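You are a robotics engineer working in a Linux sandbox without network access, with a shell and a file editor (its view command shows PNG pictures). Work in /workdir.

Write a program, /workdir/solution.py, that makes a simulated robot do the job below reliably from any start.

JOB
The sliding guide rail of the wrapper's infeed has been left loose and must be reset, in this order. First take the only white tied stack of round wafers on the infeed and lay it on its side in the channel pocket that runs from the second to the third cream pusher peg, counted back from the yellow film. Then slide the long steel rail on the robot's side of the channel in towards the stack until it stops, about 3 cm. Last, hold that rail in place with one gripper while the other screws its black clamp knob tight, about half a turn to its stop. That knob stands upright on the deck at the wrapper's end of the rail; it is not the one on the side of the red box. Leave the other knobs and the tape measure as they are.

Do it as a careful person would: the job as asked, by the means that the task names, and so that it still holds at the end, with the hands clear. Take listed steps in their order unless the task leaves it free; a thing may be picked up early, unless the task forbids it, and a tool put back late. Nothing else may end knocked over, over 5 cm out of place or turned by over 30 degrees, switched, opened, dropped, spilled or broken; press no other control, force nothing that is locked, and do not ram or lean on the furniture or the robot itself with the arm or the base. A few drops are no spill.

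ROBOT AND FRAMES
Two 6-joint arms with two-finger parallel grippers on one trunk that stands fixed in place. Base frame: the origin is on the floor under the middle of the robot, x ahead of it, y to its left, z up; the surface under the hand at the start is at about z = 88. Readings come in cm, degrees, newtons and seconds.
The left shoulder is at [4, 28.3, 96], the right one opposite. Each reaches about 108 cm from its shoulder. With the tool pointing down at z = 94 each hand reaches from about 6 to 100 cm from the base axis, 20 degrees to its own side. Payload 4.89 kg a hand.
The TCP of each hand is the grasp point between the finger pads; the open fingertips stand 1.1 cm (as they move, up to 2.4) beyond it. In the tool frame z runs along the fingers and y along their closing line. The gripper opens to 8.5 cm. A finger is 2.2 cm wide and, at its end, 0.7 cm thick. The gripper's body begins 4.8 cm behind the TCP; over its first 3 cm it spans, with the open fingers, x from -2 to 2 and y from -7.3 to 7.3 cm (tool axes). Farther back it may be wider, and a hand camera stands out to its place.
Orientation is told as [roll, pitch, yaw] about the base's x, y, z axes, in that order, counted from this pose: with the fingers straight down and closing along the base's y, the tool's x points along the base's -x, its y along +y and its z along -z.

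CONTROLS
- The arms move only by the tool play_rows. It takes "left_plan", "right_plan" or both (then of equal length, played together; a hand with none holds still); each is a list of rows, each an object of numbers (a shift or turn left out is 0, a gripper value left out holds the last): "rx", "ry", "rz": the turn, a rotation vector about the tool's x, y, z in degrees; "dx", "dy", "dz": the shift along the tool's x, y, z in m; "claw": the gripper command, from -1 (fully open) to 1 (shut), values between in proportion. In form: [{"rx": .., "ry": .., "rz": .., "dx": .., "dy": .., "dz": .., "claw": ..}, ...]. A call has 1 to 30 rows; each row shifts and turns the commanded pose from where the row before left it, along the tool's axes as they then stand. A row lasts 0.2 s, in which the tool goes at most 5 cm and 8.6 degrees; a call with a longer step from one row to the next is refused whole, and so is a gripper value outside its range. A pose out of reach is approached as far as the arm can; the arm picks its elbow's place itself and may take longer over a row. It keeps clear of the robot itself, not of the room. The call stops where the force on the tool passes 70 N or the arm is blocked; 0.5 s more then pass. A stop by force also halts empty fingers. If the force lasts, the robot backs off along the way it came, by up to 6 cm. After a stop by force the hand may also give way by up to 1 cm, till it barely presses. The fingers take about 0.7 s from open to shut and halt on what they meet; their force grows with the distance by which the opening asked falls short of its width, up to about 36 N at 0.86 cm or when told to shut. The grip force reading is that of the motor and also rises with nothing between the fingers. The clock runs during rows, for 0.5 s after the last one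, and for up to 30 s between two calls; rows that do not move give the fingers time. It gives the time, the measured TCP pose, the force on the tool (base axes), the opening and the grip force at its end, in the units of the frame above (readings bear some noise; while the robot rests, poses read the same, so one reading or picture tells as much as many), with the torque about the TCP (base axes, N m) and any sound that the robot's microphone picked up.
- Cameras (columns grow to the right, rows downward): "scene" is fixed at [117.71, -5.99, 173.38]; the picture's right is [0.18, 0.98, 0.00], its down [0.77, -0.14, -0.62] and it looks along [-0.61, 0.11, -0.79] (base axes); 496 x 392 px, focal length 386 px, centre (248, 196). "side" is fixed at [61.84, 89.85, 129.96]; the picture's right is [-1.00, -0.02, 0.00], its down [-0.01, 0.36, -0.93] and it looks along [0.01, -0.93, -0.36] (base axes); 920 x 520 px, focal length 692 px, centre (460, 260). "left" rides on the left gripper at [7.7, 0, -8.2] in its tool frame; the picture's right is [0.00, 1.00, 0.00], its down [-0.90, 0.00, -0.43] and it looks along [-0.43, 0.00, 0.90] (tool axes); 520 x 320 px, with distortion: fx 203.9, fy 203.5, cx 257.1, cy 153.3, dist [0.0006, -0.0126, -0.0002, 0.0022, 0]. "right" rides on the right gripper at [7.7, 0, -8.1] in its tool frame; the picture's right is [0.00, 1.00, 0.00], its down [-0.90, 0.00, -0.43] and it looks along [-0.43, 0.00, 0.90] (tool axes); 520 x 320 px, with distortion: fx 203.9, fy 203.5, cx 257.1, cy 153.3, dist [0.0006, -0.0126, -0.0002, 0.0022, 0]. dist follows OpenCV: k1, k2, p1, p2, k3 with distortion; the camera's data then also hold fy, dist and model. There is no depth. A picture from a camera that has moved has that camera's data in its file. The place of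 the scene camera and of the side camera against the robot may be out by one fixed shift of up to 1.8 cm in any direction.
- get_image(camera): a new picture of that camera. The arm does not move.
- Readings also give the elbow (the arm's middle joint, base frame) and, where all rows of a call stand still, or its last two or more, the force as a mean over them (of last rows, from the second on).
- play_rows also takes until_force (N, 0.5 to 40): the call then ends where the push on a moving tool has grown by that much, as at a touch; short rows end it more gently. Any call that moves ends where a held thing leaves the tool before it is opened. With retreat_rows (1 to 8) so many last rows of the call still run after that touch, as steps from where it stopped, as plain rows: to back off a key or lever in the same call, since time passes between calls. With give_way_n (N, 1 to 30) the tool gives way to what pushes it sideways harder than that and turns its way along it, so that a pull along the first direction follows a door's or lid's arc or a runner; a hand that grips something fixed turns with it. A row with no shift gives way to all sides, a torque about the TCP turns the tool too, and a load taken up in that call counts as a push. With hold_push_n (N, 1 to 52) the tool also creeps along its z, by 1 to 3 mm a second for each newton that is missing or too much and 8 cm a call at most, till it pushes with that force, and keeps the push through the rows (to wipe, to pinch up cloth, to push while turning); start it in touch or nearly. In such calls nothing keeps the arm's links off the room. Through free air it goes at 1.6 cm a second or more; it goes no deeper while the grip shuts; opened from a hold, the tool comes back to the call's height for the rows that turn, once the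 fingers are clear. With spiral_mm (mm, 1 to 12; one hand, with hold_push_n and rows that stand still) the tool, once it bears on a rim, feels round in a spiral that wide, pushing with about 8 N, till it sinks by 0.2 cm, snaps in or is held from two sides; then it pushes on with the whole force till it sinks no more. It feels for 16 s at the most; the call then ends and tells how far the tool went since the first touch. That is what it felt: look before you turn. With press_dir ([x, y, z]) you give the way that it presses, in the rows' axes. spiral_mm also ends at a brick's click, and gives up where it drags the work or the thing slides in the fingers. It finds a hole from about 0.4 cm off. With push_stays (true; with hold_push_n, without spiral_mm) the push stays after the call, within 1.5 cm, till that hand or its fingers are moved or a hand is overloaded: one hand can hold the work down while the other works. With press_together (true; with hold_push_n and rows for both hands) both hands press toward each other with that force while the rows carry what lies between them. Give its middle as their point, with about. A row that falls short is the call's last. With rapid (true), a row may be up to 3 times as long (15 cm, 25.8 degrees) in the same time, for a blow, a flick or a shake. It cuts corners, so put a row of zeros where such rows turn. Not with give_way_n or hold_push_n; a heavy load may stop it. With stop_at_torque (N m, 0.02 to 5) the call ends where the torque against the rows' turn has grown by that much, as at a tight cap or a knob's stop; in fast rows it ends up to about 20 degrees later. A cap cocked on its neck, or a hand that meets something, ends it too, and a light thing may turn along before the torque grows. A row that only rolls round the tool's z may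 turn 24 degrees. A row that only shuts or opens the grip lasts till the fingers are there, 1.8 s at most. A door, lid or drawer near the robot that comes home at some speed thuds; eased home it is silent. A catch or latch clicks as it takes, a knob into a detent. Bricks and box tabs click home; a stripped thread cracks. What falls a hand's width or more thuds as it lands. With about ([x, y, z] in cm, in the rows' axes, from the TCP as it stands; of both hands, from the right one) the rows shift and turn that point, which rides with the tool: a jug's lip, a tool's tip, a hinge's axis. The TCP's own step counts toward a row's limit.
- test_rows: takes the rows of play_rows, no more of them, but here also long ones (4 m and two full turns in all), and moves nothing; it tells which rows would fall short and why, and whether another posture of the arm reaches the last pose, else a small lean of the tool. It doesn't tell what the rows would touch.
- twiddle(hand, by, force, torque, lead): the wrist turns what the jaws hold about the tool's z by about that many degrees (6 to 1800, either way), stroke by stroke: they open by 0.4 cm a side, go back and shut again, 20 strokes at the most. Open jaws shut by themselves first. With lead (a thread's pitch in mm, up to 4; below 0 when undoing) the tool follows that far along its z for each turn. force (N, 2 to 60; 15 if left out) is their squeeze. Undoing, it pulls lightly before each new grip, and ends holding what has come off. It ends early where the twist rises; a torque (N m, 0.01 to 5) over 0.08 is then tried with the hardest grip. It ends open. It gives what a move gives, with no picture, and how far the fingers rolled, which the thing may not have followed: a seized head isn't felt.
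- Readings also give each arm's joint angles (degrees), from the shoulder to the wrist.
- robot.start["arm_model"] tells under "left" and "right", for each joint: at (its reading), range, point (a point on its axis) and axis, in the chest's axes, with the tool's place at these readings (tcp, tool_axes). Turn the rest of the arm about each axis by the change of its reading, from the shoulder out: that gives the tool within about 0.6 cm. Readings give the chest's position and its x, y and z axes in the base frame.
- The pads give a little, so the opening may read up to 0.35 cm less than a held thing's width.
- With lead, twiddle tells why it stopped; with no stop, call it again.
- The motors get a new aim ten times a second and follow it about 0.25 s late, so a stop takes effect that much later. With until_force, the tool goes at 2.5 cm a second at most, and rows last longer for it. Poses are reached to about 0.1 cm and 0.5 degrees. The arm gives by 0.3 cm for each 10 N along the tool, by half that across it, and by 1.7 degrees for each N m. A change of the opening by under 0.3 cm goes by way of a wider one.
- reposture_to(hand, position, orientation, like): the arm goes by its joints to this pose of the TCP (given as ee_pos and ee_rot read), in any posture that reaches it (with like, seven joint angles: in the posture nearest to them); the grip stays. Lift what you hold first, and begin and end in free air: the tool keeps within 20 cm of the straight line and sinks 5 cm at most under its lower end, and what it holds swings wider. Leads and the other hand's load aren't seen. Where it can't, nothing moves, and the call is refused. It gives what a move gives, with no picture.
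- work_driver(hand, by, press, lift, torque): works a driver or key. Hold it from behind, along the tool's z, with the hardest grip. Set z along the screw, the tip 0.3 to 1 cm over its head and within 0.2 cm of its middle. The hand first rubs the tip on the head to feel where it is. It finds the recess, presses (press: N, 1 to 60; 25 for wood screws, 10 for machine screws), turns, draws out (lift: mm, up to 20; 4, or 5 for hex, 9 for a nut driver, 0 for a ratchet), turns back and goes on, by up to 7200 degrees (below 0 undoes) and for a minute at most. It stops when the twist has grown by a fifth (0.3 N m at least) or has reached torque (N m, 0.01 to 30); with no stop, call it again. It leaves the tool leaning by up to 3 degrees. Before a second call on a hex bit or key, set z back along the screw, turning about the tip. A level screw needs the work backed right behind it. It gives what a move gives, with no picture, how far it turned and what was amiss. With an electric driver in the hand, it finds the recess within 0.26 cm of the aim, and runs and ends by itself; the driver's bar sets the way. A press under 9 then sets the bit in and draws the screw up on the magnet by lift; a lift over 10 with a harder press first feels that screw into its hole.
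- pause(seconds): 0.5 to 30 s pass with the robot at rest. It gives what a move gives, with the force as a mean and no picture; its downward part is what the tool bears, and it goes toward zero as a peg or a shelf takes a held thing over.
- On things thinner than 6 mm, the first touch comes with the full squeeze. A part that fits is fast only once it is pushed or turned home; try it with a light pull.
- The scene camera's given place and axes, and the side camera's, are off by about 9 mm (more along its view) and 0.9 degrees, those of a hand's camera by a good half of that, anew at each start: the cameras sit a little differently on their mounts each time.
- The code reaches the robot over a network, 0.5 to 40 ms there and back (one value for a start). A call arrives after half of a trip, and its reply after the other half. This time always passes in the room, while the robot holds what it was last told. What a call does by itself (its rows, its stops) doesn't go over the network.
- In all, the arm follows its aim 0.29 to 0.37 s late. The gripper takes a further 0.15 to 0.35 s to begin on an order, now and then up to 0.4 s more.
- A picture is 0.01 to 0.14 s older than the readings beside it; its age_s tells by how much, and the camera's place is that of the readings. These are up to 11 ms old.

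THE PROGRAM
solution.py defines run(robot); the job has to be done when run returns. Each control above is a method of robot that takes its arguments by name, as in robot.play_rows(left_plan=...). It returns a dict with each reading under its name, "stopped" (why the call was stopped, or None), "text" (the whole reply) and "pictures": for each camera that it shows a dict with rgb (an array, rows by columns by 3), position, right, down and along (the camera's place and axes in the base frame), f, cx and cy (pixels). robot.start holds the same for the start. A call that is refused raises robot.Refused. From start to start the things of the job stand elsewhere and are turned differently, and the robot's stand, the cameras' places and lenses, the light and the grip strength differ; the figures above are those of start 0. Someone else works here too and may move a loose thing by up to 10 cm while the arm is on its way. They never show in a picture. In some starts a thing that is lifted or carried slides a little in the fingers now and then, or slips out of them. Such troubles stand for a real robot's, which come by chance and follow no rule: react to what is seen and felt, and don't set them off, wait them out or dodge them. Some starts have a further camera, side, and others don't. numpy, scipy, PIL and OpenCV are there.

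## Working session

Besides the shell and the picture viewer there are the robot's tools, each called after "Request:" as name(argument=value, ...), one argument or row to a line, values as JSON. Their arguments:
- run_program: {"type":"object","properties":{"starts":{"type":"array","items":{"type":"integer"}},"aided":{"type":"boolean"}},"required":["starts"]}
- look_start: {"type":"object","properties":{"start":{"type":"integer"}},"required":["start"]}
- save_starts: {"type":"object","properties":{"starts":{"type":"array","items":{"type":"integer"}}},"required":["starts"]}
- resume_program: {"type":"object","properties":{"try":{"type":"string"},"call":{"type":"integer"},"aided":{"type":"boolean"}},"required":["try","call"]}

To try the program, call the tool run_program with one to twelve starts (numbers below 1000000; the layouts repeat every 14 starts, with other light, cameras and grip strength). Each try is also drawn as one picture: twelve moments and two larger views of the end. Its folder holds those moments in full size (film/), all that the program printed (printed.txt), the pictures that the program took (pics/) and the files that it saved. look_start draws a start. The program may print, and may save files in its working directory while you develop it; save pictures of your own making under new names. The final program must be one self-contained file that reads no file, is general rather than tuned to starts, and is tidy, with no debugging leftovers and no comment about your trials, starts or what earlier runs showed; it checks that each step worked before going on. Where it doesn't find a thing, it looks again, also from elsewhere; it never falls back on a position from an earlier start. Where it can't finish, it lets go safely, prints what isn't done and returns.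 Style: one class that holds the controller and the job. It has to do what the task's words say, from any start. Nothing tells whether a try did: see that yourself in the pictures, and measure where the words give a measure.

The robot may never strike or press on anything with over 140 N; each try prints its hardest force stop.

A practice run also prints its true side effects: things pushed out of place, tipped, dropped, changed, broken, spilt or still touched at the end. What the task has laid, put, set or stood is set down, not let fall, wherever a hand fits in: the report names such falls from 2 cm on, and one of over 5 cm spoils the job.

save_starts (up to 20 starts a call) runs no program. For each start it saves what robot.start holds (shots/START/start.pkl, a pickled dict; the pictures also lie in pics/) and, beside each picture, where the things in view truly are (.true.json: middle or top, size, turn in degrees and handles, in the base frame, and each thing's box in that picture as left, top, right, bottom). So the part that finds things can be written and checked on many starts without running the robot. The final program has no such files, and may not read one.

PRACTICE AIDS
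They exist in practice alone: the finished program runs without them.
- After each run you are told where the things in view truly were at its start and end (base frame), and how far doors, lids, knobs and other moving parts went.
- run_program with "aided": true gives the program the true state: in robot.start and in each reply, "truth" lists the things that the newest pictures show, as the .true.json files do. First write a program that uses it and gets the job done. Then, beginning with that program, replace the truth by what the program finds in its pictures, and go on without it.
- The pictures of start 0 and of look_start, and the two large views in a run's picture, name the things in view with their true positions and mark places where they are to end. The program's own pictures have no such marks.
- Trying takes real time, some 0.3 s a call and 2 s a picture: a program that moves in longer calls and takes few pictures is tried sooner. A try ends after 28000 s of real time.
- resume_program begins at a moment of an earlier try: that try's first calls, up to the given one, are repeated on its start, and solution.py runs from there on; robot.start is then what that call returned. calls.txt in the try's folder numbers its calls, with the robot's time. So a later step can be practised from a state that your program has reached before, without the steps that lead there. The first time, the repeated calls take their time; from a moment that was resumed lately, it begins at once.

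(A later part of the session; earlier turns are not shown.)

```bash
cd /workdir && sed -n 1,420p main.py
```

```text
"""Resets the sliding guide rail on the infeed of a flow wrapper.

Lengths are in cm, angles in degrees and forces in N. Places are told in the deck frame: its origin lies
on the chain slot at deck height, x points across the channel away from the robot, y away from the film
and z up. A pose is a place with the tool's axes; a stack is x, y, z, yaw and pitch of its middle.
"""
from types import SimpleNamespace

import cv2
import numpy as np
from scipy.ndimage import map_coordinates
from scipy.optimize import least_squares
from scipy.spatial.transform import Rotation

HANDS = ('left', 'right')
ACROSS, ALONG, UP = np.eye(3)

# The machine's parts and the stack.
DECK_Z = 88.0
SLOT_HALF, FAR_WALL = 0.7, 4.1
RAIL_WIDTH, RAIL_HEIGHT, RAIL_BEVEL, RAIL_TRAVEL = 6.5, 4.5, 0.25, 3.0
PEG_HALF, PEG_HEIGHT = (0.5, 0.3), 3.8
KNOB_RADIUS, KNOB_HEIGHT, KNOB_LOBES, LOBE_DEPTH = 1.77, 3.6, 7, 0.15
STACK_RADIUS, STACK_HALF = 3.7, 4.5

# The gripper: how far its tips stand beyond the TCP by opening, and a finger's thickness by height.
FULL_OPENING = 8.5
TIP_REACH = ((0.0, 3.3, 6.5, 7.3, 8.5), (2.4, 2.33, 1.78, 1.54, 1.1))
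FINGER_PROFILE = ((0.0, 0.6, 0.75, 3.8, 4.15, 4.5), (0.7, 0.7, 1.3, 1.3, 2.0, 3.1))
# Edges of an open finger's pad that its camera sees (first point, last point, samples), from the pad's face.
PAD_OUTLINE = (((1.065, 0.50, 0.82), (1.065, 0.10, 0.82), 4),
               ((0.80, -0.134, 0.82), (-0.70, -0.134, 0.82), 8),
               ((-1.017, -0.043, 0.32), (-1.017, -0.043, -2.48), 14),
               ((1.065, 0.647, 0.22), (1.065, 0.647, 0.67), 4))
# Convex parts of one half of the open gripper, as tool y and z.
GRIPPER_PARTS = (((4.1, 0.9), (5.2, 0.9), (5.7, 0.2), (5.9, -3.2), (4.1, -3.2)),
                 ((4.4, -2.9), (7.8, -3.3), (7.8, -6.0), (2.2, -6.0)),
                 ((0.0, -4.7), (2.6, -4.7), (3.5, -6.0), (0.0, -6.0)))

# How the job is done.
LOOK_X, LOOK_Z, CLOSE_Z = -7.0, 19.0, 15.0
LANE_X, CARRY_Z = -2.8, 8.4
LAY_X, LAY_LEAN = -0.5, 21.0
MOST_PITCH, UPRIGHT = 20.0, -90.0
STACK_SEEN = 0.6
TOUCH_FORCE = 5.0
KNOB_OPENING = 6.0
STIFF_TORQUE, MOST_TORQUE = 0.4, 1.5


def steps(low, high, step):
    return np.arange(low, high + step / 2, step)


def grid(*ranges):
    return np.stack(np.meshgrid(*ranges, indexing='ij'), -1)


def unit(vectors):
    return vectors / (np.linalg.norm(vectors, axis=-1, keepdims=True) + 1e-9)


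def seen_mean(values, axis, least=0.0):
    """Mean of the finite values; NaN where no more than the share `least` of them is finite."""
    seen = np.isfinite(values)
    total = np.where(seen, values, 0).sum(axis)
    return np.where(seen.mean(axis) > least, total / np.maximum(seen.sum(axis), 1), np.nan)


def tool_axes(roll=0.0, pitch=0.0, yaw=0.0):
    return Rotation.from_euler('xyz', [roll, pitch, yaw], degrees=True).as_matrix() @ np.diag([-1.0, 1.0, -1.0])


def half_turn(angle):
    """The angle folded into -90 to 90."""
    return (angle + 90) % 180 - 90


class RailReset:
    """The controller and the job."""

    def __init__(self, robot):
        self.robot = robot
        self.state = robot.start
        self.origin, self.axes = DECK_Z * UP, np.eye(3)
        self.aims = {hand: self.measured(hand) for hand in HANDS}
        self.mounts = {hand: np.zeros(6) for hand in HANDS}
        self.hidden = {}
        self.views = []
        self.film = self.pegs = self.pocket = self.rail_edge = self.carrier = None

    # ---------------------------------------------------------------- motion

    def to_base(self, points):
        return self.origin + np.asarray(points, float) @ self.axes.T

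    def to_deck(self, points):
        return (np.asarray(points, float) - self.origin) @ self.axes

    def measured(self, hand):
        """The hand's pose in the base frame."""
        return np.array(self.state[hand + '_ee_pos'], float), tool_axes(*self.state[hand + '_ee_rot'])

    def pose(self, hand):
        """The hand's commanded pose in the deck frame."""
        place, tool = self.aims[hand]
        return self.to_deck(place), self.axes.T @ tool

    def opening(self, hand):
        return self.state[hand + '_grip_width']

    def rows(self, hand, goal, count):
        """Rows that take the hand straight to the goal."""
        place, tool = self.pose(hand)
        shift = (goal[0] - place) / count / 100
        turn = Rotation.from_matrix(tool.T @ goal[1]).as_rotvec() / count
        shifts = [shift @ tool @ Rotation.from_rotvec(index * turn).as_matrix() for index in range(count)]
        keys = ('dx', 'dy', 'dz', 'rx', 'ry', 'rz')
        return [dict(zip(keys, np.r_[local, np.degrees(turn)].tolist())) for local in shifts]

    def move(self, goals, stride=4.0, **options):
        """Moves each hand straight to its goal pose; tells whether nothing ended the move early."""
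        count = 1
        for hand, goal in goals.items():
            place, tool = self.pose(hand)
            angle = np.degrees(Rotation.from_matrix(tool.T @ goal[1]).magnitude())
            count = max(count, int(np.ceil(max(np.linalg.norm(goal[0] - place) / stride, angle / 8))))
        plans = {hand + '_plan': self.rows(hand, goal, count) for hand, goal in goals.items()}
        for first in range(0, count, 30):
            self.state = self.robot.play_rows(**{name: rows[first:first + 30] for name, rows in plans.items()},
                                              **options)
            if self.state['stopped'] or 'out of reach' in self.state['text']:
                self.settle(*goals)
                return False
        self.aims.update({hand: (self.to_base(place), self.axes @ tool) for hand, (place, tool) in goals.items()})
        return True

    def shift(self, hand, offset, stride=4.0, **options):
        place, tool = self.pose(hand)
        return self.move({hand: (place + offset, tool)}, stride, **options)

    def feel(self, hand, goal, force=TOUCH_FORCE):
        """Moves gently towards the goal till something is touched; returns how far it fell short."""
        self.move({hand: goal}, 0.5, until_force=force)
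        return np.linalg.norm(goal[0] - self.pose(hand)[0])

    def approach(self, hand, goal):
        """Feels along the tool to the goal, correcting its line on the way; tells whether it got there."""
        place, tool = goal
        if self.feel(hand, (place - 3 * tool[:, 2], tool)) > 0.2:
            return False
        self.settle(hand)
        return self.feel(hand, goal) < 0.5

    def settle(self, *hands):
        """Lets the arms come to rest and takes the hands' measured poses as the commanded ones."""
        self.state = self.robot.pause(seconds=0.5)
        self.aims.update({hand: self.measured(hand) for hand in hands})

    def reachable(self, hand, goal):
        reply = self.robot.test_rows(**{hand + '_plan': self.rows(hand, goal, 4)})
        return 'every row is in reach' in reply['text']

    def grip(self, hand, opening):
        self.state = self.robot.play_rows(**{hand + '_plan': [{'claw': 1 - 2 * opening / FULL_OPENING}]})

    def holds(self, hand, width):
        return abs(self.opening(hand) - width) < 0.45

    def draw_back(self, hand):
        """Draws the loosened fingers straight back and opens them fully."""
        self.shift(hand, -8 * self.pose(hand)[1][:, 2], 1.5)
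        self.grip(hand, FULL_OPENING)
        self.settle(hand)

    def release(self, hand, opening=FULL_OPENING):
        self.grip(hand, opening)
        self.draw_back(hand)

    @staticmethod
    def overhead(y, x=LOOK_X):
        return np.array([x, y, LOOK_Z]), tool_axes()

    def parked(self, hand):
        """A pose that is clear of the machine and of the other arm's work."""
        return self.overhead(self.film + (90 if hand == 'left' else 25), -28)

    # ---------------------------------------------------------------- cameras

    def add_view(self, hand, picture):
        rgb = picture['rgb'].astype(np.float32)
        self.views.append(SimpleNamespace(hand=hand, picture=picture, rgb=rgb, grey=rgb.mean(axis=2)))
        return self.views[-1]

    def look(self, goals):
        """Takes the open hands to the goals and returns a view from each."""
        self.move(goals)
        self.settle(*goals)
        views = [self.add_view(hand, self.robot.get_image(camera=hand)['pictures'][hand]) for hand in goals]
        return [self.add_layers(view) for view in views] if self.hidden else views

    @staticmethod
    def camera_pose(picture, mount):
        axes = np.array([picture['right'], picture['down'], picture['along']], float)
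        place = np.array(picture['position'], float) + mount[:3] @ axes
        return place, Rotation.from_rotvec(mount[3:], degrees=True).as_matrix() @ axes

    @staticmethod
    def lens(picture, points):
        """Pixels of points that are given in the camera's axes."""
        depth = np.maximum(points[..., 2], 1e-3)
        x, y = points[..., 0] / depth, points[..., 1] / depth
        k1, k2, p1, p2, k3 = picture.get('dist', np.zeros(5))
        r2 = np.minimum(x * x + y * y, 3.0)
        gain = 1 + r2 * (k1 + r2 * (k2 + r2 * k3))
        u = x * gain + 2 * p1 * x * y + p2 * (r2 + 2 * x * x)
        v = y * gain + 2 * p2 * x * y + p1 * (r2 + 2 * y * y)
        return np.stack([picture['cx'] + picture['f'] * u, picture['cy'] + picture.get('fy', picture['f']) * v], -1)

    def project(self, picture, mount, points):
        place, axes = self.camera_pose(picture, mount)
        return self.lens(picture, (points - place) @ axes.T)

    def pixels(self, view, points):
        return self.project(view.picture, self.mounts[view.hand], self.to_base(points))

    def eye(self, view):
        return self.to_deck(self.camera_pose(view.picture, self.mounts[view.hand])[0])

    @staticmethod
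    def sample(image, pixels):
        return map_coordinates(image, [pixels[..., 1], pixels[..., 0]], order=1, mode='constant', cval=np.nan)

    def read(self, view, layer, points):
        return self.sample(getattr(view, layer), self.pixels(view, points))

    def calibrate(self, hand):
        """Finds how the hand's camera really sits on its mount from the outline of the finger pads."""
        start = self.robot.start
        picture, tcp, tool = start['pictures'][hand], start[hand + '_ee_pos'], tool_axes(*start[hand + '_ee_rot'])
        points, ahead = [], []
        for first, last, count in PAD_OUTLINE:
            for side in (1, -1):
                edge = (np.linspace(first, last, count) + ALONG * start[hand + '_grip_width'] / 2) * [1, side, 1]
                points.append(edge)
                ahead.append(edge + 0.01 * side * (edge[-1] - edge[0]))
        points, ahead = (tcp + np.vstack(part) @ tool.T for part in (points, ahead))

        def outline(mount):
            pixels = self.project(picture, mount, points)
            return pixels, unit(self.project(picture, mount, ahead) - pixels)[:, ::-1] * [-1, 1]

        greys = [cv2.GaussianBlur(view.grey, (0, 0), 0.7) for view in self.views if view.hand == hand]
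        level = np.log(np.mean(greys, axis=0) + 20)
        place, axes = self.camera_pose(picture, np.zeros(6))
        shifts = grid(steps(-1.2, 1.2, 0.1), steps(-1.2, 1.2, 0.1), steps(-2.6, 2.6, 0.2)).reshape(-1, 1, 3)
        pixels, normals = self.lens(picture, (points - place) @ axes.T - shifts), outline(np.zeros(6))[1]
        contrast = self.sample(level, pixels + 2 * normals) - self.sample(level, pixels - 2 * normals)
        mount = np.r_[shifts[np.nan_to_num(contrast).clip(-0.4, 0.4).mean(axis=1).argmax(), 0], 0, 0, 0]
        offsets, spread = steps(-3, 3, 0.1), np.array([0.3, 0.3, 0.7, 0.3, 0.3, 0.3])
        for _ in range(2):
            pixels, normals = outline(mount)
            probes, step = pixels[:, None] + offsets[:, None] * normals[:, None], 0.7 * normals[:, None]
            outer, inner = np.nan_to_num([[self.sample(grey, probes + k * step) for grey in greys] for k in (1, -1)])
            glare = outer.max(axis=2, keepdims=True) > 0.9 * np.max(greys)
            rise = np.where(glare, 0.02, 1) * (outer - inner)
            rise = rise.sum(axis=0)
            weight = np.maximum(rise - 0.6 * rise.max(axis=1, keepdims=True), 0) + 1e-9
            edges = pixels + normals * (weight @ offsets / weight.sum(axis=1))[:, None]
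            mount = least_squares(lambda m: np.r_[((outline(m)[0] - edges) * normals).sum(axis=1) / 0.8, m / spread],
                                  mount, loss='soft_l1').x
        self.mounts[hand] = mount

        mask = np.zeros(level.shape, np.uint8)
        for part in GRIPPER_PARTS:
            for side in (1, -1):
                corners = tcp + np.array([(x, side * y, z) for x in (-1.4, 1.4) for y, z in part]) @ tool.T
                hull = cv2.convexHull(self.project(picture, mount, corners).round().astype(np.int32))
                cv2.fillConvexPoly(mask, hull, 1)
        self.hidden[hand] = cv2.dilate(mask, np.ones((7, 7), np.uint8)) > 0

    def add_layers(self, view):
        """Adds maps of brightness, cream tint, rib direction and wafer texture; NaN behind the gripper."""
        def blur(image, sigma):
            return cv2.GaussianBlur(np.ascontiguousarray(image, np.float32), (0, 0), sigma)

        free = np.where(self.hidden[view.hand], np.nan, 1).astype(np.float32)
        level, colour = np.log(view.grey + 10), np.log(view.rgb + 10)
        view.level = level * free
        view.cream = (colour[..., 1] - 0.25 * colour[..., 0] - 0.75 * colour[..., 2]) * free
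        fine = blur(level, 0.6) - blur(level, 2.5)
        slope = (cv2.Sobel(fine, -1, 1, 0, scale=0.125) + 1j * cv2.Sobel(fine, -1, 0, 1, scale=0.125)) ** 2
        view.ribs = (blur(slope.real, 1.2) + 1j * blur(slope.imag, 1.2)) / (blur(abs(slope), 1.2) + 0.012 ** 2) * free
        level = blur(level, 0.5)
        crest = cv2.morphologyEx(level, cv2.MORPH_CLOSE, cv2.getStructuringElement(cv2.MORPH_ELLIPSE, (5, 5)))
        grooves = blur(np.minimum(crest - level, 0.15), 2)
        view.wafer = (grooves / 0.05).clip(0, 1) * ((crest - np.nanmedian(view.level) + 0.1) / 0.4).clip(0, 1) * free
        return view

    # ---------------------------------------------------------------- finding things

    @staticmethod
    def climb(score, start, spans, rounds=5):
        """Best parameters near the start and their score, by ever finer grids."""
        best, spans = np.array(start, float), np.array(spans, float)
        offsets = np.linspace(-1, 1, 5 if np.count_nonzero(spans) < 4 else 3)
        for _ in range(rounds):
            trials = best + grid(*[span * offsets if span else [0] for span in spans]).reshape(-1, len(best))
            values = np.nan_to_num(score(trials), nan=-1.0)
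            best, spans = trials[values.argmax()], spans / 2
        return best, values.max()

    @staticmethod
    def peaks(trials, values, count, apart):
        """The best few trials that lie apart from each other."""
        values, found = np.nan_to_num(values, nan=-1.0), []
        for _ in range(count):
            found.append(trials[values.argmax()])
            values = np.where(np.linalg.norm(trials[:, :2] - found[-1][:2], axis=1) < apart, -2.0, values)
        return found

    def align_with_slot(self, views, xs, angles):
        """Lays the deck frame on the dark chain slot; tells whether it was seen."""
        best = -np.inf, None, None
        for angle in angles:
            turn = Rotation.from_euler('z', angle, degrees=True).as_matrix()
            points = grid(xs, steps(-45, 55, 1.0), [0.0])[:, :, 0] @ turn.T
            level = np.hstack([self.read(view, 'level', points) for view in views])
            darker = np.minimum(level[:-24], level[24:] + 0.2) - level[6:-18]
            score = np.nan_to_num(seen_mean(darker.clip(-0.2, 0.9), 1, 0.15))
            if score.max() > best[0]:
                edge = np.nan_to_num(seen_mean(np.diff(level[score.argmax():][:8], axis=0), 1))
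                weight = np.maximum(0.5 * edge.min() - edge, 0) + 1e-9
                near_edge = xs[score.argmax()] + 0.05 + 0.1 * weight @ np.arange(7) / weight.sum()
                best = score.max(), turn @ ACROSS * (near_edge + SLOT_HALF), turn
        if best[0] < 0.4:
            return False
        self.origin, self.axes = self.to_base(best[1]), self.axes @ best[2]
        return True

    def film_mouth(self, views):
        """Where along the channel the yellow film comes down to it, or None; its mirror images lie lower."""
        points = grid([0.0], steps(-110, 20, 1.0), steps(5, 12, 0.5))[0]
        shares = []
        for view in views:
            red, green, blue = np.moveaxis(view.rgb, 2, 0)
            yellow = (red > 50) & (blue < 0.45 * red) & (green > 0.55 * red) & (green < 0.98 * red)
            shares.append(np.nan_to_num(self.sample(yellow.astype(np.float32), self.pixels(view, points))).mean(axis=1))
        covered = np.convolve(np.max(shares, axis=0), np.ones(3) / 3, 'same') > 0.25
        return points[covered, 0, 1].max() if covered.any() else None

    def peg_score(self, views, feet):
        body = feet[..., None, :] + np.linspace(0.25, 1, 6)[:, None] * UP * PEG_HEIGHT
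        top = body[..., -1:, :]
        scores = []
        for view in views:
            side = 0.95 * unit(np.cross(UP, feet - self.eye(view)))[..., None, :]
            middle, one, other = (self.read(view, 'cream', body + k * side) for k in (0, 1, -1))
            tint = ((middle - np.maximum(one, other)) / 0.06).clip(-1, 1)
            inner = self.read(view, 'level', top + grid([-0.25, 0.25], [-0.15, 0.15], [0]).reshape(-1, 3))
            outer = self.read(view, 'level', top + [[0.9, 0, 0], [0, 0.7, 0], [0, -0.7, 0], [-0.9, 0, 0]])
            shine = ((inner.mean(axis=-1, keepdims=True) - outer) / 0.4).clip(-1, 1)
            scores.append(0.6 * tint.mean(axis=-1) + 0.4 * shine.mean(axis=-1))
        return seen_mean(np.array(scores), 0)

    def find_pegs(self, views):
        """The evenly spaced pegs, counted back from the film; None unless the first three show."""
        ys = steps(self.film + 2, self.film + 130, 0.1)
        score = np.nan_to_num(self.peg_score(views, ys[:, None] * ALONG))
        trials = grid(steps(0, 1, 0.004), steps(15, 30, 0.02)).reshape(-1, 2)
        chains = ys[0] + (trials[:, :1] + np.arange(8)) * trials[:, 1:]
        pegs = chains[np.interp(chains[:, :5], ys, score).sum(axis=1).argmax()]
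        return pegs if np.interp(pegs[:3], ys, score).min() > 0.2 else None

    def find_rail_edge(self, views):
        """x of the sliding rail's inner face, from the bright lines of its two bevels, or None."""
        xs = steps(-16.5, -3.4, 0.05)
        points = grid(xs, steps(self.pegs[1] - 10, self.pegs[3], 0.5), [RAIL_HEIGHT])[:, :, 0]
        level = np.hstack([self.read(view, 'level', points) for view in views])
        brighter = [seen_mean((level[7:-7] - beside).clip(-0.1, 0.1), 1) for beside in (level[:-14], level[14:])]
        ridge = np.convolve(np.nan_to_num(np.minimum(*brighter)).clip(0), np.hanning(11) / 5, 'same')
        apart = round((RAIL_WIDTH - 2 * RAIL_BEVEL) / 0.05)
        score = np.sqrt(ridge[apart:] * ridge[:-apart])
        return xs[7 + apart + score.argmax()] + RAIL_BEVEL if score.max() > 0.006 else None

    def knob_score(self, view, trials):
        """How well an upright star knob at each x, y and turn fits the view."""
        around = np.linspace(0, 2 * np.pi, 6 * KNOB_LOBES, endpoint=False)
        radius = KNOB_RADIUS + LOBE_DEPTH * np.cos(KNOB_LOBES * around)
        normal = around + np.arctan2(LOBE_DEPTH * KNOB_LOBES * np.sin(KNOB_LOBES * around), radius)
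        centre = (trials * [1, 1, 0] + KNOB_HEIGHT * UP)[:, None]

        def ray(angles):
            angles = angles + np.radians(trials[:, 2:])
            return np.stack([np.cos(angles), np.sin(angles), np.zeros_like(angles)], -1)

        rim, out = centre + radius[:, None] * ray(around), 0.14 * ray(normal)
        edge = self.read(view, 'level', rim + out) - self.read(view, 'level', rim - out)
        face = self.read(view, 'level', centre + np.resize([0.5, 1.25, 1.25], len(around))[:, None] * ray(around))
        rough = np.minimum(abs(face - face.mean(axis=-1, keepdims=True)) / 0.3, 1)
        return np.tanh(edge / 0.25).mean(axis=-1) - rough.mean(axis=-1)

    def knob_in(self, view, xs, ys):
        trials = grid(xs, ys, np.arange(4) * 90 / KNOB_LOBES).reshape(-1, 3)
        fits = [self.climb(lambda near: self.knob_score(view, near), start, [0.3, 0.3, 12])
                for start in self.peaks(trials, self.knob_score(view, trials), 4, 1.0)]
        return max(fits, key=lambda fit: fit[1])

    def knob_from_above(self, knob):
        """x, y and the lobes' angle of the knob in a close view from above its supposed place, or None."""
        view, = self.look({'right': (np.array([knob[0] + 3, knob[1], 12]), tool_axes())})
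        (x, y, _), score = self.knob_in(view, knob[0] + steps(-1, 1, 0.2), knob[1] + steps(-1, 1, 0.2))
        around = np.radians(np.arange(0, 360, 2))
        rim = [x, y, KNOB_HEIGHT] + KNOB_RADIUS * np.c_[np.cos(around), np.sin(around), 0 * around]
        lobes = -self.read(view, 'level', rim) @ np.exp(1j * KNOB_LOBES * around)
        return np.array([x, y, np.angle(lobes, deg=True) / KNOB_LOBES]) if score > 0.12 else None

    def find_knob(self):
        """The clamp knob that stands on the deck behind the rail's end."""
        x = self.rail_edge - RAIL_WIDTH - 3.5
```

```bash
cd /workdir && sed -n 420,823p main.py
```

```text
        x = self.rail_edge - RAIL_WIDTH - 3.5
        for dx, dy in ((3, 14), (6, 10), (0, 18), (3, 30)):
            view, = self.look({'right': (np.array([x + dx, self.pegs[0] + dy, 15]), tool_axes())})
            knob, score = self.knob_in(view, steps(x - 2.5, x + 2, 0.2), steps(self.pegs[0] + 2, self.pegs[1] + 8, 0.2))
            knob = self.knob_from_above(knob) if score > 0 else None
            if knob is not None:
                return knob
        raise RuntimeError('the clamp knob was not found')

    def stack_score(self, views, stacks):
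        """How well each stack fits the views: ribs across its axis, edges round it, a plain upper end."""
        yaw, pitch = np.radians(stacks[:, 3:]).T
        axis = np.stack([np.cos(yaw) * np.cos(pitch), np.sin(yaw) * np.cos(pitch), -np.sin(pitch)], -1)[:, None, None]
        centre = stacks[:, None, None, :3]
        along = np.linspace(-0.9, 0.9, 11)[:, None, None] * STACK_HALF * axis
        both, sweep = np.array([[-1], [1]]), np.radians(np.linspace(-57, 57, 7))[:, None]
        ends, circle = both[:, None] * axis, np.radians(np.arange(0, 360, 20))[:, None]
        upper_end = centre + STACK_HALF * axis * np.sign(axis[..., 2:])

        def stripes(view, points, direction):
            """How clearly the picture is striped along the lines that the points form in that direction."""
            pixels = self.pixels(view, points)
            tangent = unit(np.gradient(pixels, axis=direction)) @ [1, -1j]
            return -seen_mean((self.sample(view.ribs, pixels) * tangent ** 2).real, (1, 2))

        def contrast(view, points, out):
            step = self.read(view, 'level', points - 0.2 * out) - self.read(view, 'level', points + 0.2 * out)
            return np.tanh(step / 0.2)

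        scores = []
        for view in views:
            sight = self.eye(view) - centre
            side = unit(np.cross(axis, sight))
            front = np.cross(side, axis)
            arc = centre + STACK_RADIUS * (np.cos(sweep) * front + np.sin(sweep) * side)
            graze = np.minimum(STACK_RADIUS / (sight * front).sum(axis=-1, keepdims=True), 1)
            out = graze * front + np.sqrt(1 - graze ** 2) * both * side
            flanks = centre + along + STACK_RADIUS * out
            body = (0.4 * seen_mean(self.read(view, 'wafer', arc + along), (1, 2), 0.7)
                    + 0.4 * stripes(view, arc + along, 2))
            edges = (0.3 * stripes(view, flanks, 1) + 0.3 * stripes(view, flanks + 0.3 * out, 1)
                     + 0.2 * seen_mean(abs(seen_mean(contrast(view, flanks, out), 1)), 1)
                     + 0.15 * seen_mean(contrast(view, arc + STACK_HALF * ends, ends), (1, 2)))
            spokes = np.cos(circle) * front + np.sin(circle) * side
            face = self.read(view, 'level', upper_end + np.array([1.6, 2.9])[:, None, None] * spokes)
            rough = abs(face - seen_mean(face, (1, 2))[:, None, None]).clip(0, 0.2)
            face = (1.3 * seen_mean(contrast(view, upper_end + STACK_RADIUS * spokes, 1.7 * spokes), (1, 2), 0.6)
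                    - 2.5 * seen_mean(rough, (1, 2)))
            share = (axis[..., 2] * (unit(self.eye(view) - upper_end) * axis).sum(axis=-1)).clip(0)[:, 0, 0]
            scores.append((1 - share) * (body + edges * (body / 0.25).clip(0, 1)) + share * np.nan_to_num(face))
        return seen_mean(np.array(scores), 0)

    def fit_stack(self, views, guess):
        """The stack near the guess and its score; one that lies flat or stands upright keeps doing so."""
        flat, upright = guess[2] == STACK_RADIUS, guess[4] == UPRIGHT
        spans = [0.8, 0.8, 1, 0, 0] if upright else [0.8, 0.8, 0, 8, 0] if flat else [0.8, 0.8, 1, 8, 12]
        return self.climb(lambda stacks: self.stack_score(views, stacks), guess, spans)

    def ribbed_spots(self, views):
        """The two places on the infeed that look most like wafers."""
        spots = grid(steps(-30, 12, 1.0), steps(self.film + 5, self.film + 150, 1.0), [6.5]).reshape(-1, 3)
        patch = spots[:, None] + grid(steps(-2, 2, 1.0), steps(-2, 2, 1.0), [0]).reshape(-1, 3)
        texture = seen_mean(np.array([seen_mean(self.read(view, 'wafer', patch), 1, 0.7) for view in views]), 0)
        return self.peaks(spots, texture, 2, 5.0)

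    def stack_in(self, views, spots):
        """The likeliest stack near the spots or upright in the channel, and its score; flat if in doubt."""
        def best_of(trials):
            trials = np.reshape(trials, (-1, 5))
            return self.fit_stack(views, trials[np.nan_to_num(self.stack_score(views, trials)).argmax()])

        def lying(height, pitches):
            return [grid(x + steps(-2.8, 2.8, 0.7), y + steps(-3, 3, 1.0), [height], steps(-90, 78, 12), pitches)
                    for x, y, *_ in spots]

        flat = best_of(lying(STACK_RADIUS, [0]))
        ys = self.eye(views[0])[1] + steps(-20, 20, 0.5)
        others = (best_of(grid(steps(-3.5, 0.5, 0.5), ys, [STACK_HALF - 0.7], [0], [UPRIGHT])),
                  best_of(lying(STACK_RADIUS + 1.5, [-22, 22])), best_of(lying(STACK_RADIUS + RAIL_HEIGHT, [0])))
        clearly = [(stack, score) for stack, score in others
                   if score > flat[1] + 0.05 and (stack[2] > STACK_RADIUS + 0.7 or stack[4] == UPRIGHT)]
        return max([flat, *clearly], key=lambda fit: fit[1])

    def hand_over(self, y):
        """The hand that serves the channel at y; the other is taken out of its way."""
        hand, other = HANDS if self.to_base(y * ALONG)[1] > 0 else HANDS[::-1]
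        self.move({other: self.parked(other)})
        return hand

    def look_closely(self, stack):
        """Two low views of the stack's place, far enough apart to tell its height."""
        y = max(stack[1], self.pegs[1])
        hand, x = self.hand_over(y), min(stack[0] - 1, LOOK_X + 4)
        self.move({hand: self.overhead(y, x)})
        return [self.look({hand: (np.array([x, y + offset, CLOSE_Z]), tool_axes())})[0] for offset in (-4, 4)]

    def find_stack(self, near):
        """The stack and close views of it; the search begins at the given y."""
        places = [(near, LOOK_X), *((y, x) for x in (LOOK_X, LOOK_X - 14) for y in self.pegs[1:6] + 10)]
        for y, x in places:
            y = max(y, self.pegs[1])
            views = self.look({self.hand_over(y): self.overhead(y, x)})
            stack, score = self.stack_in(views, self.ribbed_spots(views))
            for _ in range(2 if score > STACK_SEEN / 2 else 0):
                views, guess = self.look_closely(stack), stack
                stack, score = self.stack_in(views, [guess])
                if score < STACK_SEEN:
                    break
                if np.linalg.norm(stack[:2] - guess[:2]) < 2.5:
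                    return stack, views
        raise RuntimeError('the wafer stack was not found')

    def find_channel(self):
        for hand in HANDS:
            self.add_view(hand, self.robot.start['pictures'][hand])
        for x in (58, 72, 82, 64):
            views = self.look({'left': (np.array([x, 32, 28]), tool_axes()),
                               'right': (np.array([x, -8, 28]), tool_axes())})
            if len(self.views) > 2 * len(HANDS):
                for hand in HANDS:
                    self.calibrate(hand)
                if self.align_with_slot([self.add_layers(view) for view in views],
                                        steps(x - 14, x + 20, 0.1), steps(-10, 10, 1)):
                    return
        raise RuntimeError('the channel was not found')

    def find_film(self):
        views = []
        for x, y, yaw in ((-20, -14, -45), (-14, -14, -65), (-26, -18, -30), (-8, -8, -80)):
            views += self.look({'right': (np.array([x, y, 28]), tool_axes(pitch=-25, yaw=yaw))})
            self.film = self.film_mouth(views)
            if self.film is not None and len(views) > 1:
                return
        raise RuntimeError('the film was not found')

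    def survey(self):
        """Finds the channel, the film, the pegs and the rail; returns about where along them the stack lies."""
        self.find_channel()
        self.find_film()
        views = []
        for x, shift in ((LOOK_X, 0), (LOOK_X + 3, 6), (LOOK_X - 3, -5)):
            for y in (self.film + 46 + shift, self.film + 26 + shift):
                views += self.look({'left': self.overhead(y + 45, x), 'right': self.overhead(y, x)})
            for hand in HANDS:
                self.calibrate(hand)
            if self.align_with_slot(views, steps(-3, 4, 0.1), steps(-1, 1, 0.1)):
                self.pegs = self.find_pegs(views)
                self.rail_edge = None if self.pegs is None else self.find_rail_edge(views)
                if self.rail_edge is not None:
                    self.pocket = self.pegs[1:3].mean()
                    return self.ribbed_spots(views)[0][1]
        raise RuntimeError('the pegs and the rail were not found')

    # ---------------------------------------------------------------- the stack

    @staticmethod
    def finger_points(opening):
        """Points on the tips and backs of both fingers, in the tool's axes."""
        heights = np.r_[steps(0, 1.5, 0.25), steps(2, 4.5, 0.3125)]
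        thickness = np.r_[0, 0.35, np.interp(heights, *FINGER_PROFILE)]
        depths = np.interp(opening, *TIP_REACH) - np.r_[0, 0, heights]
        return np.array([(x, side * (opening / 2 + y), z) for side in (1, -1) for x in (-1.1, 0, 1.1)
                         for y, z in zip(thickness, depths)])

    def clearance(self, points):
        """Signed distance of each point from the rails and the nearest peg."""
        peg = self.pegs[abs(self.pegs - points[..., 1].mean()).argmin()]
        boxes = [((x, peg, 0), (RAIL_WIDTH / 2, 100, RAIL_HEIGHT))
                 for x in (self.rail_edge - RAIL_WIDTH / 2, FAR_WALL + RAIL_WIDTH / 2)]
        boxes.append(((0, peg, 0), (*PEG_HALF, PEG_HEIGHT)))
        gaps = [abs(points - centre) - half for centre, half in boxes]
        return np.min([np.linalg.norm(gap.clip(0), axis=-1) + gap.max(axis=-1).clip(max=0) for gap in gaps], axis=0)

    @staticmethod
    def skew(stack):
        """By how much the stack is steeper than the hand will follow."""
        return stack[4] - np.clip(stack[4], -MOST_PITCH, MOST_PITCH)

    def plan_grasp(self, stack):
        """The pose and opening that reach best round the stack while clear of the rails and pegs.

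        The fingers close across the stack's axis; a steep stack is taken askew, near its upper end.
        """
        lying = Rotation.from_euler('yz', stack[[4, 3]], degrees=True).as_matrix()
        skew = self.skew(stack)
        trials = grid(steps(-2, 2, 1.0), steps(-0.3, 0.3, 0.1), steps(0.4, 1.2, 0.1)).reshape(-1, 3)
        along, aside, depth = trials.T
        on_axis = stack[:3] + np.outer(along - 2.3 * np.sin(np.radians(skew)), lying[:, 0])
        offsets = trials * [0, 1, 1] - np.interp(2 * STACK_RADIUS, *TIP_REACH) * UP
        best = -np.inf, None, None
        for opening in (FULL_OPENING, 8.2, 7.9):
            fingers = np.vstack([self.finger_points(opening), self.finger_points(2 * STACK_RADIUS)])
            slack = opening / 2 - STACK_RADIUS - abs(aside)
            for lean in steps(-27, 27, 3):
                tool = lying @ Rotation.from_euler('x', lean, degrees=True).as_matrix() @ tool_axes(pitch=-skew)
                places = on_axis + offsets @ tool.T
                room = self.clearance(places[:, None] + fingers @ tool.T).min(axis=1)
                merit = (4 * np.minimum(room, 0.22) + 1.5 * np.minimum(room, 0.35) + 0.3 * np.minimum(room, 0.8)
                         + 2 * np.minimum(slack, 0.2) + slack + 1.5 * np.minimum(depth, 0.7) + 0.5 * depth
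                         - 0.04 * abs(along) - 0.002 * abs(lean) + 0.4 * min(tool[0, 2], 0.2))
                if merit.max() > best[0]:
                    best = merit.max(), (places[merit.argmax()], tool), opening
        return best[1:]

    def pick_stack(self, hand, stack, views):
        """Grips the stack; returns it as last seen, or None if it has to be found anew."""
        place, tool = self.plan_grasp(stack)[0]
        if self.reachable(hand, (place, tool)):
            self.move({hand: (place - 14 * tool[:, 2], tool)})
            closer, = self.look({hand: (place - 8.5 * tool[:, 2], tool)})
            again, score = self.fit_stack([closer], stack)
            if score < STACK_SEEN or np.linalg.norm(again[:2] - stack[:2]) > 1.2 or abs(again[3] - stack[3]) > 12:
                return None
            stack = self.fit_stack([*views, closer, closer], stack)[0]
            (place, tool), opening = self.plan_grasp(stack)
            self.grip(hand, opening)
            self.move({hand: (place - 7 * tool[:, 2], tool)}, 1.0)
            if self.approach(hand, (place, tool)):
                self.grip(hand, 0)
                if self.holds(hand, 2 * STACK_RADIUS):
                    return stack
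            self.release(hand, opening)
        if stack[2] == STACK_RADIUS and self.rail_edge < stack[0] < -0.8 and abs(stack[3]) > 65:
            self.roll_to_slot(hand, stack)
        return None

    def roll_to_slot(self, hand, stack):
        """Pushes a stack that lies along the sliding rail over to the slot, where the fingers have more room."""
        place, tool = np.array([stack[0] - STACK_RADIUS - 3, stack[1], RAIL_HEIGHT + 2.5]), tool_axes()
        self.move({hand: (place + 8 * UP, tool)})
        self.grip(hand, STACK_HALF)
        if self.feel(hand, (place, tool)) < 0.5:
            self.feel(hand, (place * [0, 1, 1] - (STACK_RADIUS + 1.1) * ACROSS, tool), 2 * TOUCH_FORCE)
            self.shift(hand, -ACROSS)
        self.draw_back(hand)

    def path_to_pocket(self, hand, stack, middle):
        """Places of the held stack, tool axes and strides that take it low along the channel to the pocket."""
        x, y, z = stack[:3]
        side = 1 if stack[3] > 0 else -1
        picked, tool = self.pose(hand)[1], tool_axes(-side * LAY_LEAN, 0, side * 90)
        nearer = 1 if hand == 'left' else -1
        spots = [self.pocket + nearer * offset for offset in (0, 1, 2, 3, self.pegs[1] - self.pegs[0])]
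        goal = next((spot for spot in spots
                     if self.reachable(hand, ([LAY_X + 1, spot, CARRY_Z] - tool @ middle, tool))), spots[-1])
        lifted = CARRY_Z if self.rail_edge < x < FAR_WALL and z < STACK_RADIUS + 2 else CARRY_Z + 1.5
        return (((x, y, lifted), picked, 1.0), ((LANE_X, y, lifted), tool, 1.0),
                ((LANE_X, goal, CARRY_Z), tool, 2.0), ((LAY_X, goal, CARRY_Z), tool, 1.0))

    def path_to_level(self, hand, stack):
        """The same for a stack that stood or leant: it is turned onto its side between the nearest pegs."""
        side = 1 if (hand == 'left' if stack[4] == UPRIGHT else stack[3] > 0) else -1
        picked = self.pose(hand)[1]
        turned = Rotation.from_euler('z', side * 90 - stack[3], degrees=True).as_matrix() @ picked
        level = tool_axes(-side * 8, np.clip(-self.skew(stack), -25, 55), side * 90)
        gaps = (self.pegs[1:-1] + self.pegs[2:]) / 2
        free = (self.rail_edge + FAR_WALL) / 2 + 0.3, gaps[abs(gaps - stack[1]).argmin()], stack[2] + 3
        return (stack[:3] + 3 * UP, picked, 1.0), (free, turned, 1.0), (free, level, 1.0)

    def carry_stack(self, hand, stack):
        """Carries the held stack for as long as it stays in the fingers and meets nothing."""
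        place, tool = self.pose(hand)
        middle = (stack[:3] - place) @ tool * [1, 0, 1]
        steep = abs(self.skew(stack)) > 8
        path = self.path_to_level(hand, stack) if steep else self.path_to_pocket(hand, stack, middle)
        for point, axes, stride in path:
            if not (self.move({hand: (point - axes @ middle, axes)}, stride) and self.holds(hand, 2 * STACK_RADIUS)):
                return

    def set_down(self):
        """Lowers the stack, if it is still held, till it touches, and lets go."""
        hand, self.carrier = self.carrier, None
        if self.holds(hand, 2 * STACK_RADIUS):
            place, tool = self.pose(hand)
            self.feel(hand, (place * [1, 1, 0] + 3 * UP, tool))
            self.release(hand, 8.15)
        else:
            self.shift(hand, 4 * UP, 1.0)
            self.release(hand)

    def in_pocket(self, stack):
        room = (self.pegs[2] - self.pegs[1]) / 2 - STACK_HALF - 1.2
        return (abs(stack[1] - self.pocket) < room and -1.5 < stack[0] < 1 and stack[2] < STACK_RADIUS + 0.5
                and abs(half_turn(stack[3] - 90)) < 10 and abs(stack[4]) < 5)

    def lay_stack(self, near):
        """Lays the stack in the pocket, as often as it takes for pictures to show it there."""
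        for _ in range(16):
            stack, views = self.find_stack(near)
            if self.in_pocket(stack):
                return
            hand = views[0].hand
            stack = self.pick_stack(hand, stack, views)
            if stack is not None:
                self.carrier = hand
                self.carry_stack(hand, stack)
                self.set_down()
            place = self.pose(hand)[0]
            self.shift(hand, (LOOK_Z - place[2]) * UP)
            near = place[1]
        raise RuntimeError('the stack could not be laid in the pocket')

    # ---------------------------------------------------------------- the rail and the knob

    def grip_rail(self):
        """Grips the rail from above with the left hand, beside the pocket and between two pegs."""
        tool = tool_axes(yaw=90)
        for offset in (6, 11, 16):
            place = np.array([self.rail_edge - RAIL_WIDTH / 2, self.pegs[2] + offset, RAIL_HEIGHT - 0.3])
            self.move({'left': (place + 12 * UP, tool)})
            self.move({'left': (place + 6 * UP, tool)})
            if self.approach('left', (place, tool)):
                self.grip('left', 0)
                if self.holds('left', RAIL_WIDTH):
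                    return
            self.release('left')
        raise RuntimeError('the rail could not be gripped')

    def slide_rail(self):
        """Pushes the rail in to its stop and keeps it there."""
        self.grip_rail()
        place, tool = self.pose('left')
        for force in (28, 35, 40):
            short = self.feel('left', (place + (RAIL_TRAVEL + 1.5) * ACROSS, tool), force)
            travel = RAIL_TRAVEL + 1.5 - short
            if short > 0.2 and travel > RAIL_TRAVEL - 0.4 and self.holds('left', RAIL_WIDTH):
                self.shift('left', 0.2 * ACROSS)
                return
        raise RuntimeError('the rail went %.1f cm and did not come to its stop' % travel)

    def stroke(self, knob, angle):
        """Grips the knob and turns it clockwise till it stiffens, then firmly on; tells whether it had hold."""
        place, tool = np.array([*knob[:2], KNOB_HEIGHT + 0.4]), tool_axes(yaw=angle / 2)
        self.move({'right': (place + 6 * UP, tool)})
        self.grip('right', KNOB_OPENING)
        held = self.approach('right', (place, tool))
        if held:
            self.grip('right', 0)
            held = self.holds('right', 2 * (KNOB_RADIUS + LOBE_DEPTH))
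        if held:
            for turn, torque in ((angle, STIFF_TORQUE), (35, MOST_TORQUE)):
                self.state = self.robot.play_rows(right_plan=[{'rz': 7.0}] * round(turn / 7), stop_at_torque=torque)
        self.grip('right', KNOB_OPENING)
        self.settle('right')
        self.draw_back('right')
        return held

    def tighten_knob(self, knob):
        """Screws the knob down until a picture shows that a further stroke does not move its lobes on."""
        pitch = 360 / KNOB_LOBES
        for count, angle in enumerate((180, 90, 90, 90, 90, 90)):
            if not self.holds('left', RAIL_WIDTH):
                raise RuntimeError('the rail is no longer held')
            held = self.stroke(knob, angle)
            seen = self.knob_from_above(knob)
            if seen is not None:
                advance = (knob[2] - seen[2] + pitch / 2) % pitch - pitch / 2
                knob = seen
                if held and count > 0 and abs(advance) < 2.5:
                    return
        raise RuntimeError('the knob was not seen to come to its stop')

    def let_go(self):
        """Frees both hands and takes them clear of the machine."""
        if self.carrier:
            self.set_down()
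        for hand in HANDS:
            if self.pose(hand)[0][2] < 10:
                self.release(hand)
        if self.pegs is not None:
            self.move({hand: self.parked(hand) for hand in HANDS})

    def inspect(self):
        """What a last look shows to be amiss."""
        hand = self.hand_over(self.pocket)
        views = [self.look({hand: self.overhead(self.pocket + offset)})[0] for offset in (0, 6)]
        stack, edge = self.find_stack(self.pocket)[0], self.find_rail_edge(views)
        faults = []
        if not self.in_pocket(stack):
            faults.append('the stack is not seen in its pocket')
        if edge is None or edge < self.rail_edge + RAIL_TRAVEL - 0.6:
            faults.append('the rail is not seen at its stop')
        return faults

    def run(self):
        to_do = ['lay the stack in its pocket', 'slide the rail in', 'tighten the knob']
        try:
            near = self.survey()
            knob = self.find_knob()
            self.lay_stack(near)
            to_do.pop(0)
            self.slide_rail()
            to_do.pop(0)
            self.tighten_knob(knob)
            to_do.pop(0)
            self.release('left')
            print('; '.join(self.inspect()) or 'Done.')
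        except (RuntimeError, self.robot.Refused) as trouble:
            print('Stopped: %s. Not done: %s.' % (trouble, ', '.join(to_do)))
        self.let_go()


def run(robot):
    RailReset(robot).run()
```

```bash
cd /workdir && ls runs | tail -8; cat dev/hooks.py; cat dev/drop_hook.py; cat dev/story.py; python dev/story.py '011_start30*'
```

```text
010_start27
010_start28
010_start29
011_start27
011_start29
011_start30
011_start31
011_start39


# ---- development hooks (never in the final file)
import inspect, pickle, time
np.set_printoptions(precision=2, suppress=True, linewidth=200)


class Spy:
    def __init__(self, robot, job):
        self._r, self.start, self.Refused, self.job = robot, robot.start, robot.Refused, job
        self.shots, self.log = [], open('log.txt', 'w')
        self.truth = {t['name']: t for t in robot.start.get('truth', [])}

    def __getattr__(self, name):
        def call(**kw):
            r = getattr(self._r, name)(**kw)
            tag = '/'.join(f.function for f in reversed(inspect.stack(0)[1:7]) if f.function not in ('run', '<listcomp>', 'call', 'traced', '<genexpr>', '<module>'))
            if name == 'get_image':
                for t in r.get('truth', []):
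                    self.truth[t['name']] = t
                self.shots.append(dict(tag=tag, cam=kw['camera'], pic=r['pictures'][kw['camera']], truth=r.get('truth', [])))
            elif name == 'test_rows':
                print(tag, r['text'][:200], file=self.log)
            else:
                hs = [h for h in HANDS if h + '_plan' in kw]
                print('%6.1f' % r['clock'], tag, {k: v for k, v in kw.items() if 'plan' not in k}, *['%s %s %s F%s T%s w%.2f g%.1f' % (h[0], r[h + '_ee_pos'], r[h + '_ee_rot'], r[h + '_contact_force'], r[h + '_wrist_torque'], r[h + '_grip_width'], r[h + '_gripper_force']) for h in (hs or HANDS)], r['stopped'] or '', 'OUT OF REACH' if 'out of reach' in r['text'] else '', file=self.log)
                if r['stopped']:
                    print('       TEXT', r['text'][:400].replace('\n', ' | '), file=self.log)
            self.log.flush()
            return r
        return call


def run(robot):
    spy = Spy(robot, None)
    job = RailReset(spy)

    def trace(name):
        f = getattr(job, name)
        def traced(*a, **k):
            t0 = time.process_time()
            r = f(*a, **k)
            x = r
            if name == 'plan_grasp':
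                x = (r[0][0] - a[0][:3]) @ r[0][1], Rotation.from_matrix(r[0][1] @ np.diag([-1, 1, -1])).as_euler('xyz', degrees=True), r[1]
            if name in ('fit_stack', 'knob_in'):
                x = job.to_base([*r[0][:2], r[0][2] if name == 'fit_stack' else 0]), r[0][2:], round(float(r[1]), 2)
            if name in ('stack_in', 'find_stack'):
                t = spy.truth.get('fanned tied wafer stack')
                x = r[0], round(float(r[1]), 2) if name == 'stack_in' else '', 'TRUE', t and (job.to_deck(t['centre']), t['yaw'], t['tilt'])
            if name == 'pick_stack':
                t = spy.truth.get('fanned tied wafer stack')
                x = r, 'TRUE', t and (job.to_deck(t['centre']), t['yaw'], t['tilt'])
            if name == 'align_with_slot':
                x = r, job.origin, np.degrees(job.axes[1, 0])
            if name == 'path_to_level':
                x = ''
            print('   =>', name, x, '(%.1fs)' % (time.process_time() - t0), file=spy.log)
            return r
        setattr(job, name, traced)
    for name in ('align_with_slot', 'film_mouth', 'find_pegs', 'find_rail_edge', 'stack_in', 'knob_from_above', 'knob_in', 'plan_grasp', 'pick_stack', 'roll_to_slot', 'path_to_level', 'in_pocket', 'stroke'):
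        trace(name)
    try:
        job.run()
    finally:
        pickle.dump(dict(start=dict(robot.start), shots=spy.shots, mounts=job.mounts), open('data2.pkl', 'wb'))
        spy.log.close()


_carry = RailReset.carry_stack


def dropping_carry(self, hand, stack):
    self.drops = getattr(self, 'drops', 0)
    if self.drops >= DROPS or abs(self.skew(stack)) > 8:
        return _carry(self, hand, stack)
    self.drops += 1
    rng = np.random.default_rng(int(abs(self.robot.start['left_ee_pos'][0]) * 1000) + self.drops)
    place, tool = self.pose(hand)
    middle = (stack[:3] - place) @ tool * [1, 0, 1]
    path = self.path_to_pocket(hand, stack, middle)
    for point, axes, stride in path[:2]:
        self.move({hand: (point - axes @ middle, axes)}, stride)
    peg = self.pegs[3] if stack[1] > self.pegs[3] + 3 else self.pegs[2]
    off = rng.uniform(-5.5, 2.5)
    self.move({hand: (np.array([LANE_X, peg - (off - 10), CARRY_Z]) - axes @ middle, axes)}, 2.0)
    rows = self.rows(hand, (np.array([LANE_X, peg - (off + 6), CARRY_Z]) - axes @ middle, axes), 8)
    rows[4]['claw'] = -1.0
    self.state = self.robot.play_rows(**{hand + '_plan': rows})
    self.settle(hand)


DROPS = 2
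RailReset.carry_stack = dropping_carry
import sys,glob,re
for f in sorted(glob.glob('/workdir/runs/%s/log.txt'%sys.argv[1]),key=lambda f:int(f.split('start')[1].split('/')[0])):
    L=open(f).read().split('\n'); print(f.split('/')[-2],open(f.replace('log.txt','printed.txt')).read().strip()[:90])
    last=None
    def c(l): return re.sub(r'\s+',' ',re.sub(r'array|np\.float64|[()\',]|\(\d+\.\ds\)','',l.split('=>')[1]))
    for l in L:
        if '=> stack_in' in l: last=c(l)
        if '=> in_pocket' in l: print('  ',last.replace(' stack_in','seen'),'IN' if 'True' in l else '')
        if re.search('=> (roll_to|path_to_level)',l) or '=> pick_stack (None' in l: print('     ',c(l)[:16])
        if 'stopped in' in l and 'TEXT' not in l and re.search('pick_stack|carry|roll',l): print('      stop',l.split()[1].split('lay_stack/')[-1],re.search(r' [lr] (\[.*?\])',l).group(1),l.split('hand): ')[1][:30])
        if 'OUT OF' in l and 'look' not in l: print('      reach',l.split()[1][-40:])
011_start30 Done.
   seen [-0.4 35.8 3.7 -5.25 0. ] 0.94 TRUE [-0.23 35.9 3.7 ] -4.0 0 2.1s 
   seen [ -3.32 20.97 5.26 -91. -17.5 ] 0.84 TRUE [-3.23 21. 5.3 ] -95.0 25 2.7s 
   seen [ -0.02 -11.14 2.89 0. -90. ] 0.81 TRUE [ -0.83 -11.5 3.9 ] -129.0 81 3.3s 
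       path_to_level 0
      stop dropping_carry/carry_stack/move [83.36, -15.52, 95.02] the arm was blocked; the comma
   seen [ -2. -13.65 3.7 -91. 0. ] 1.02 TRUE [ -2.13 -13.5 3.7 ] 87.0 60 3.0s 
      stop pick_stack/move [81.82, -14.8, 94.52] the arm was blocked; the comma
      reach lay_stack/pick_stack/move
      reach lay_stack/pick_stack/approach/feel/move
      reach pick_stack/release/draw_back/shift/move
       roll_to_slot No
       pick_stack None
   seen [ 0.1 -13.43 3.7 -90.25 0. ] 1.08 TRUE [ 0.17 -13.5 3.6 ] 90.0 44 3.0s IN
   seen [ 0.13 -13.4 3.7 -90.25 0. ] 1.12 TRUE [ 0.17 -13.5 3.6 ] 90.0 44 2.2s IN
```

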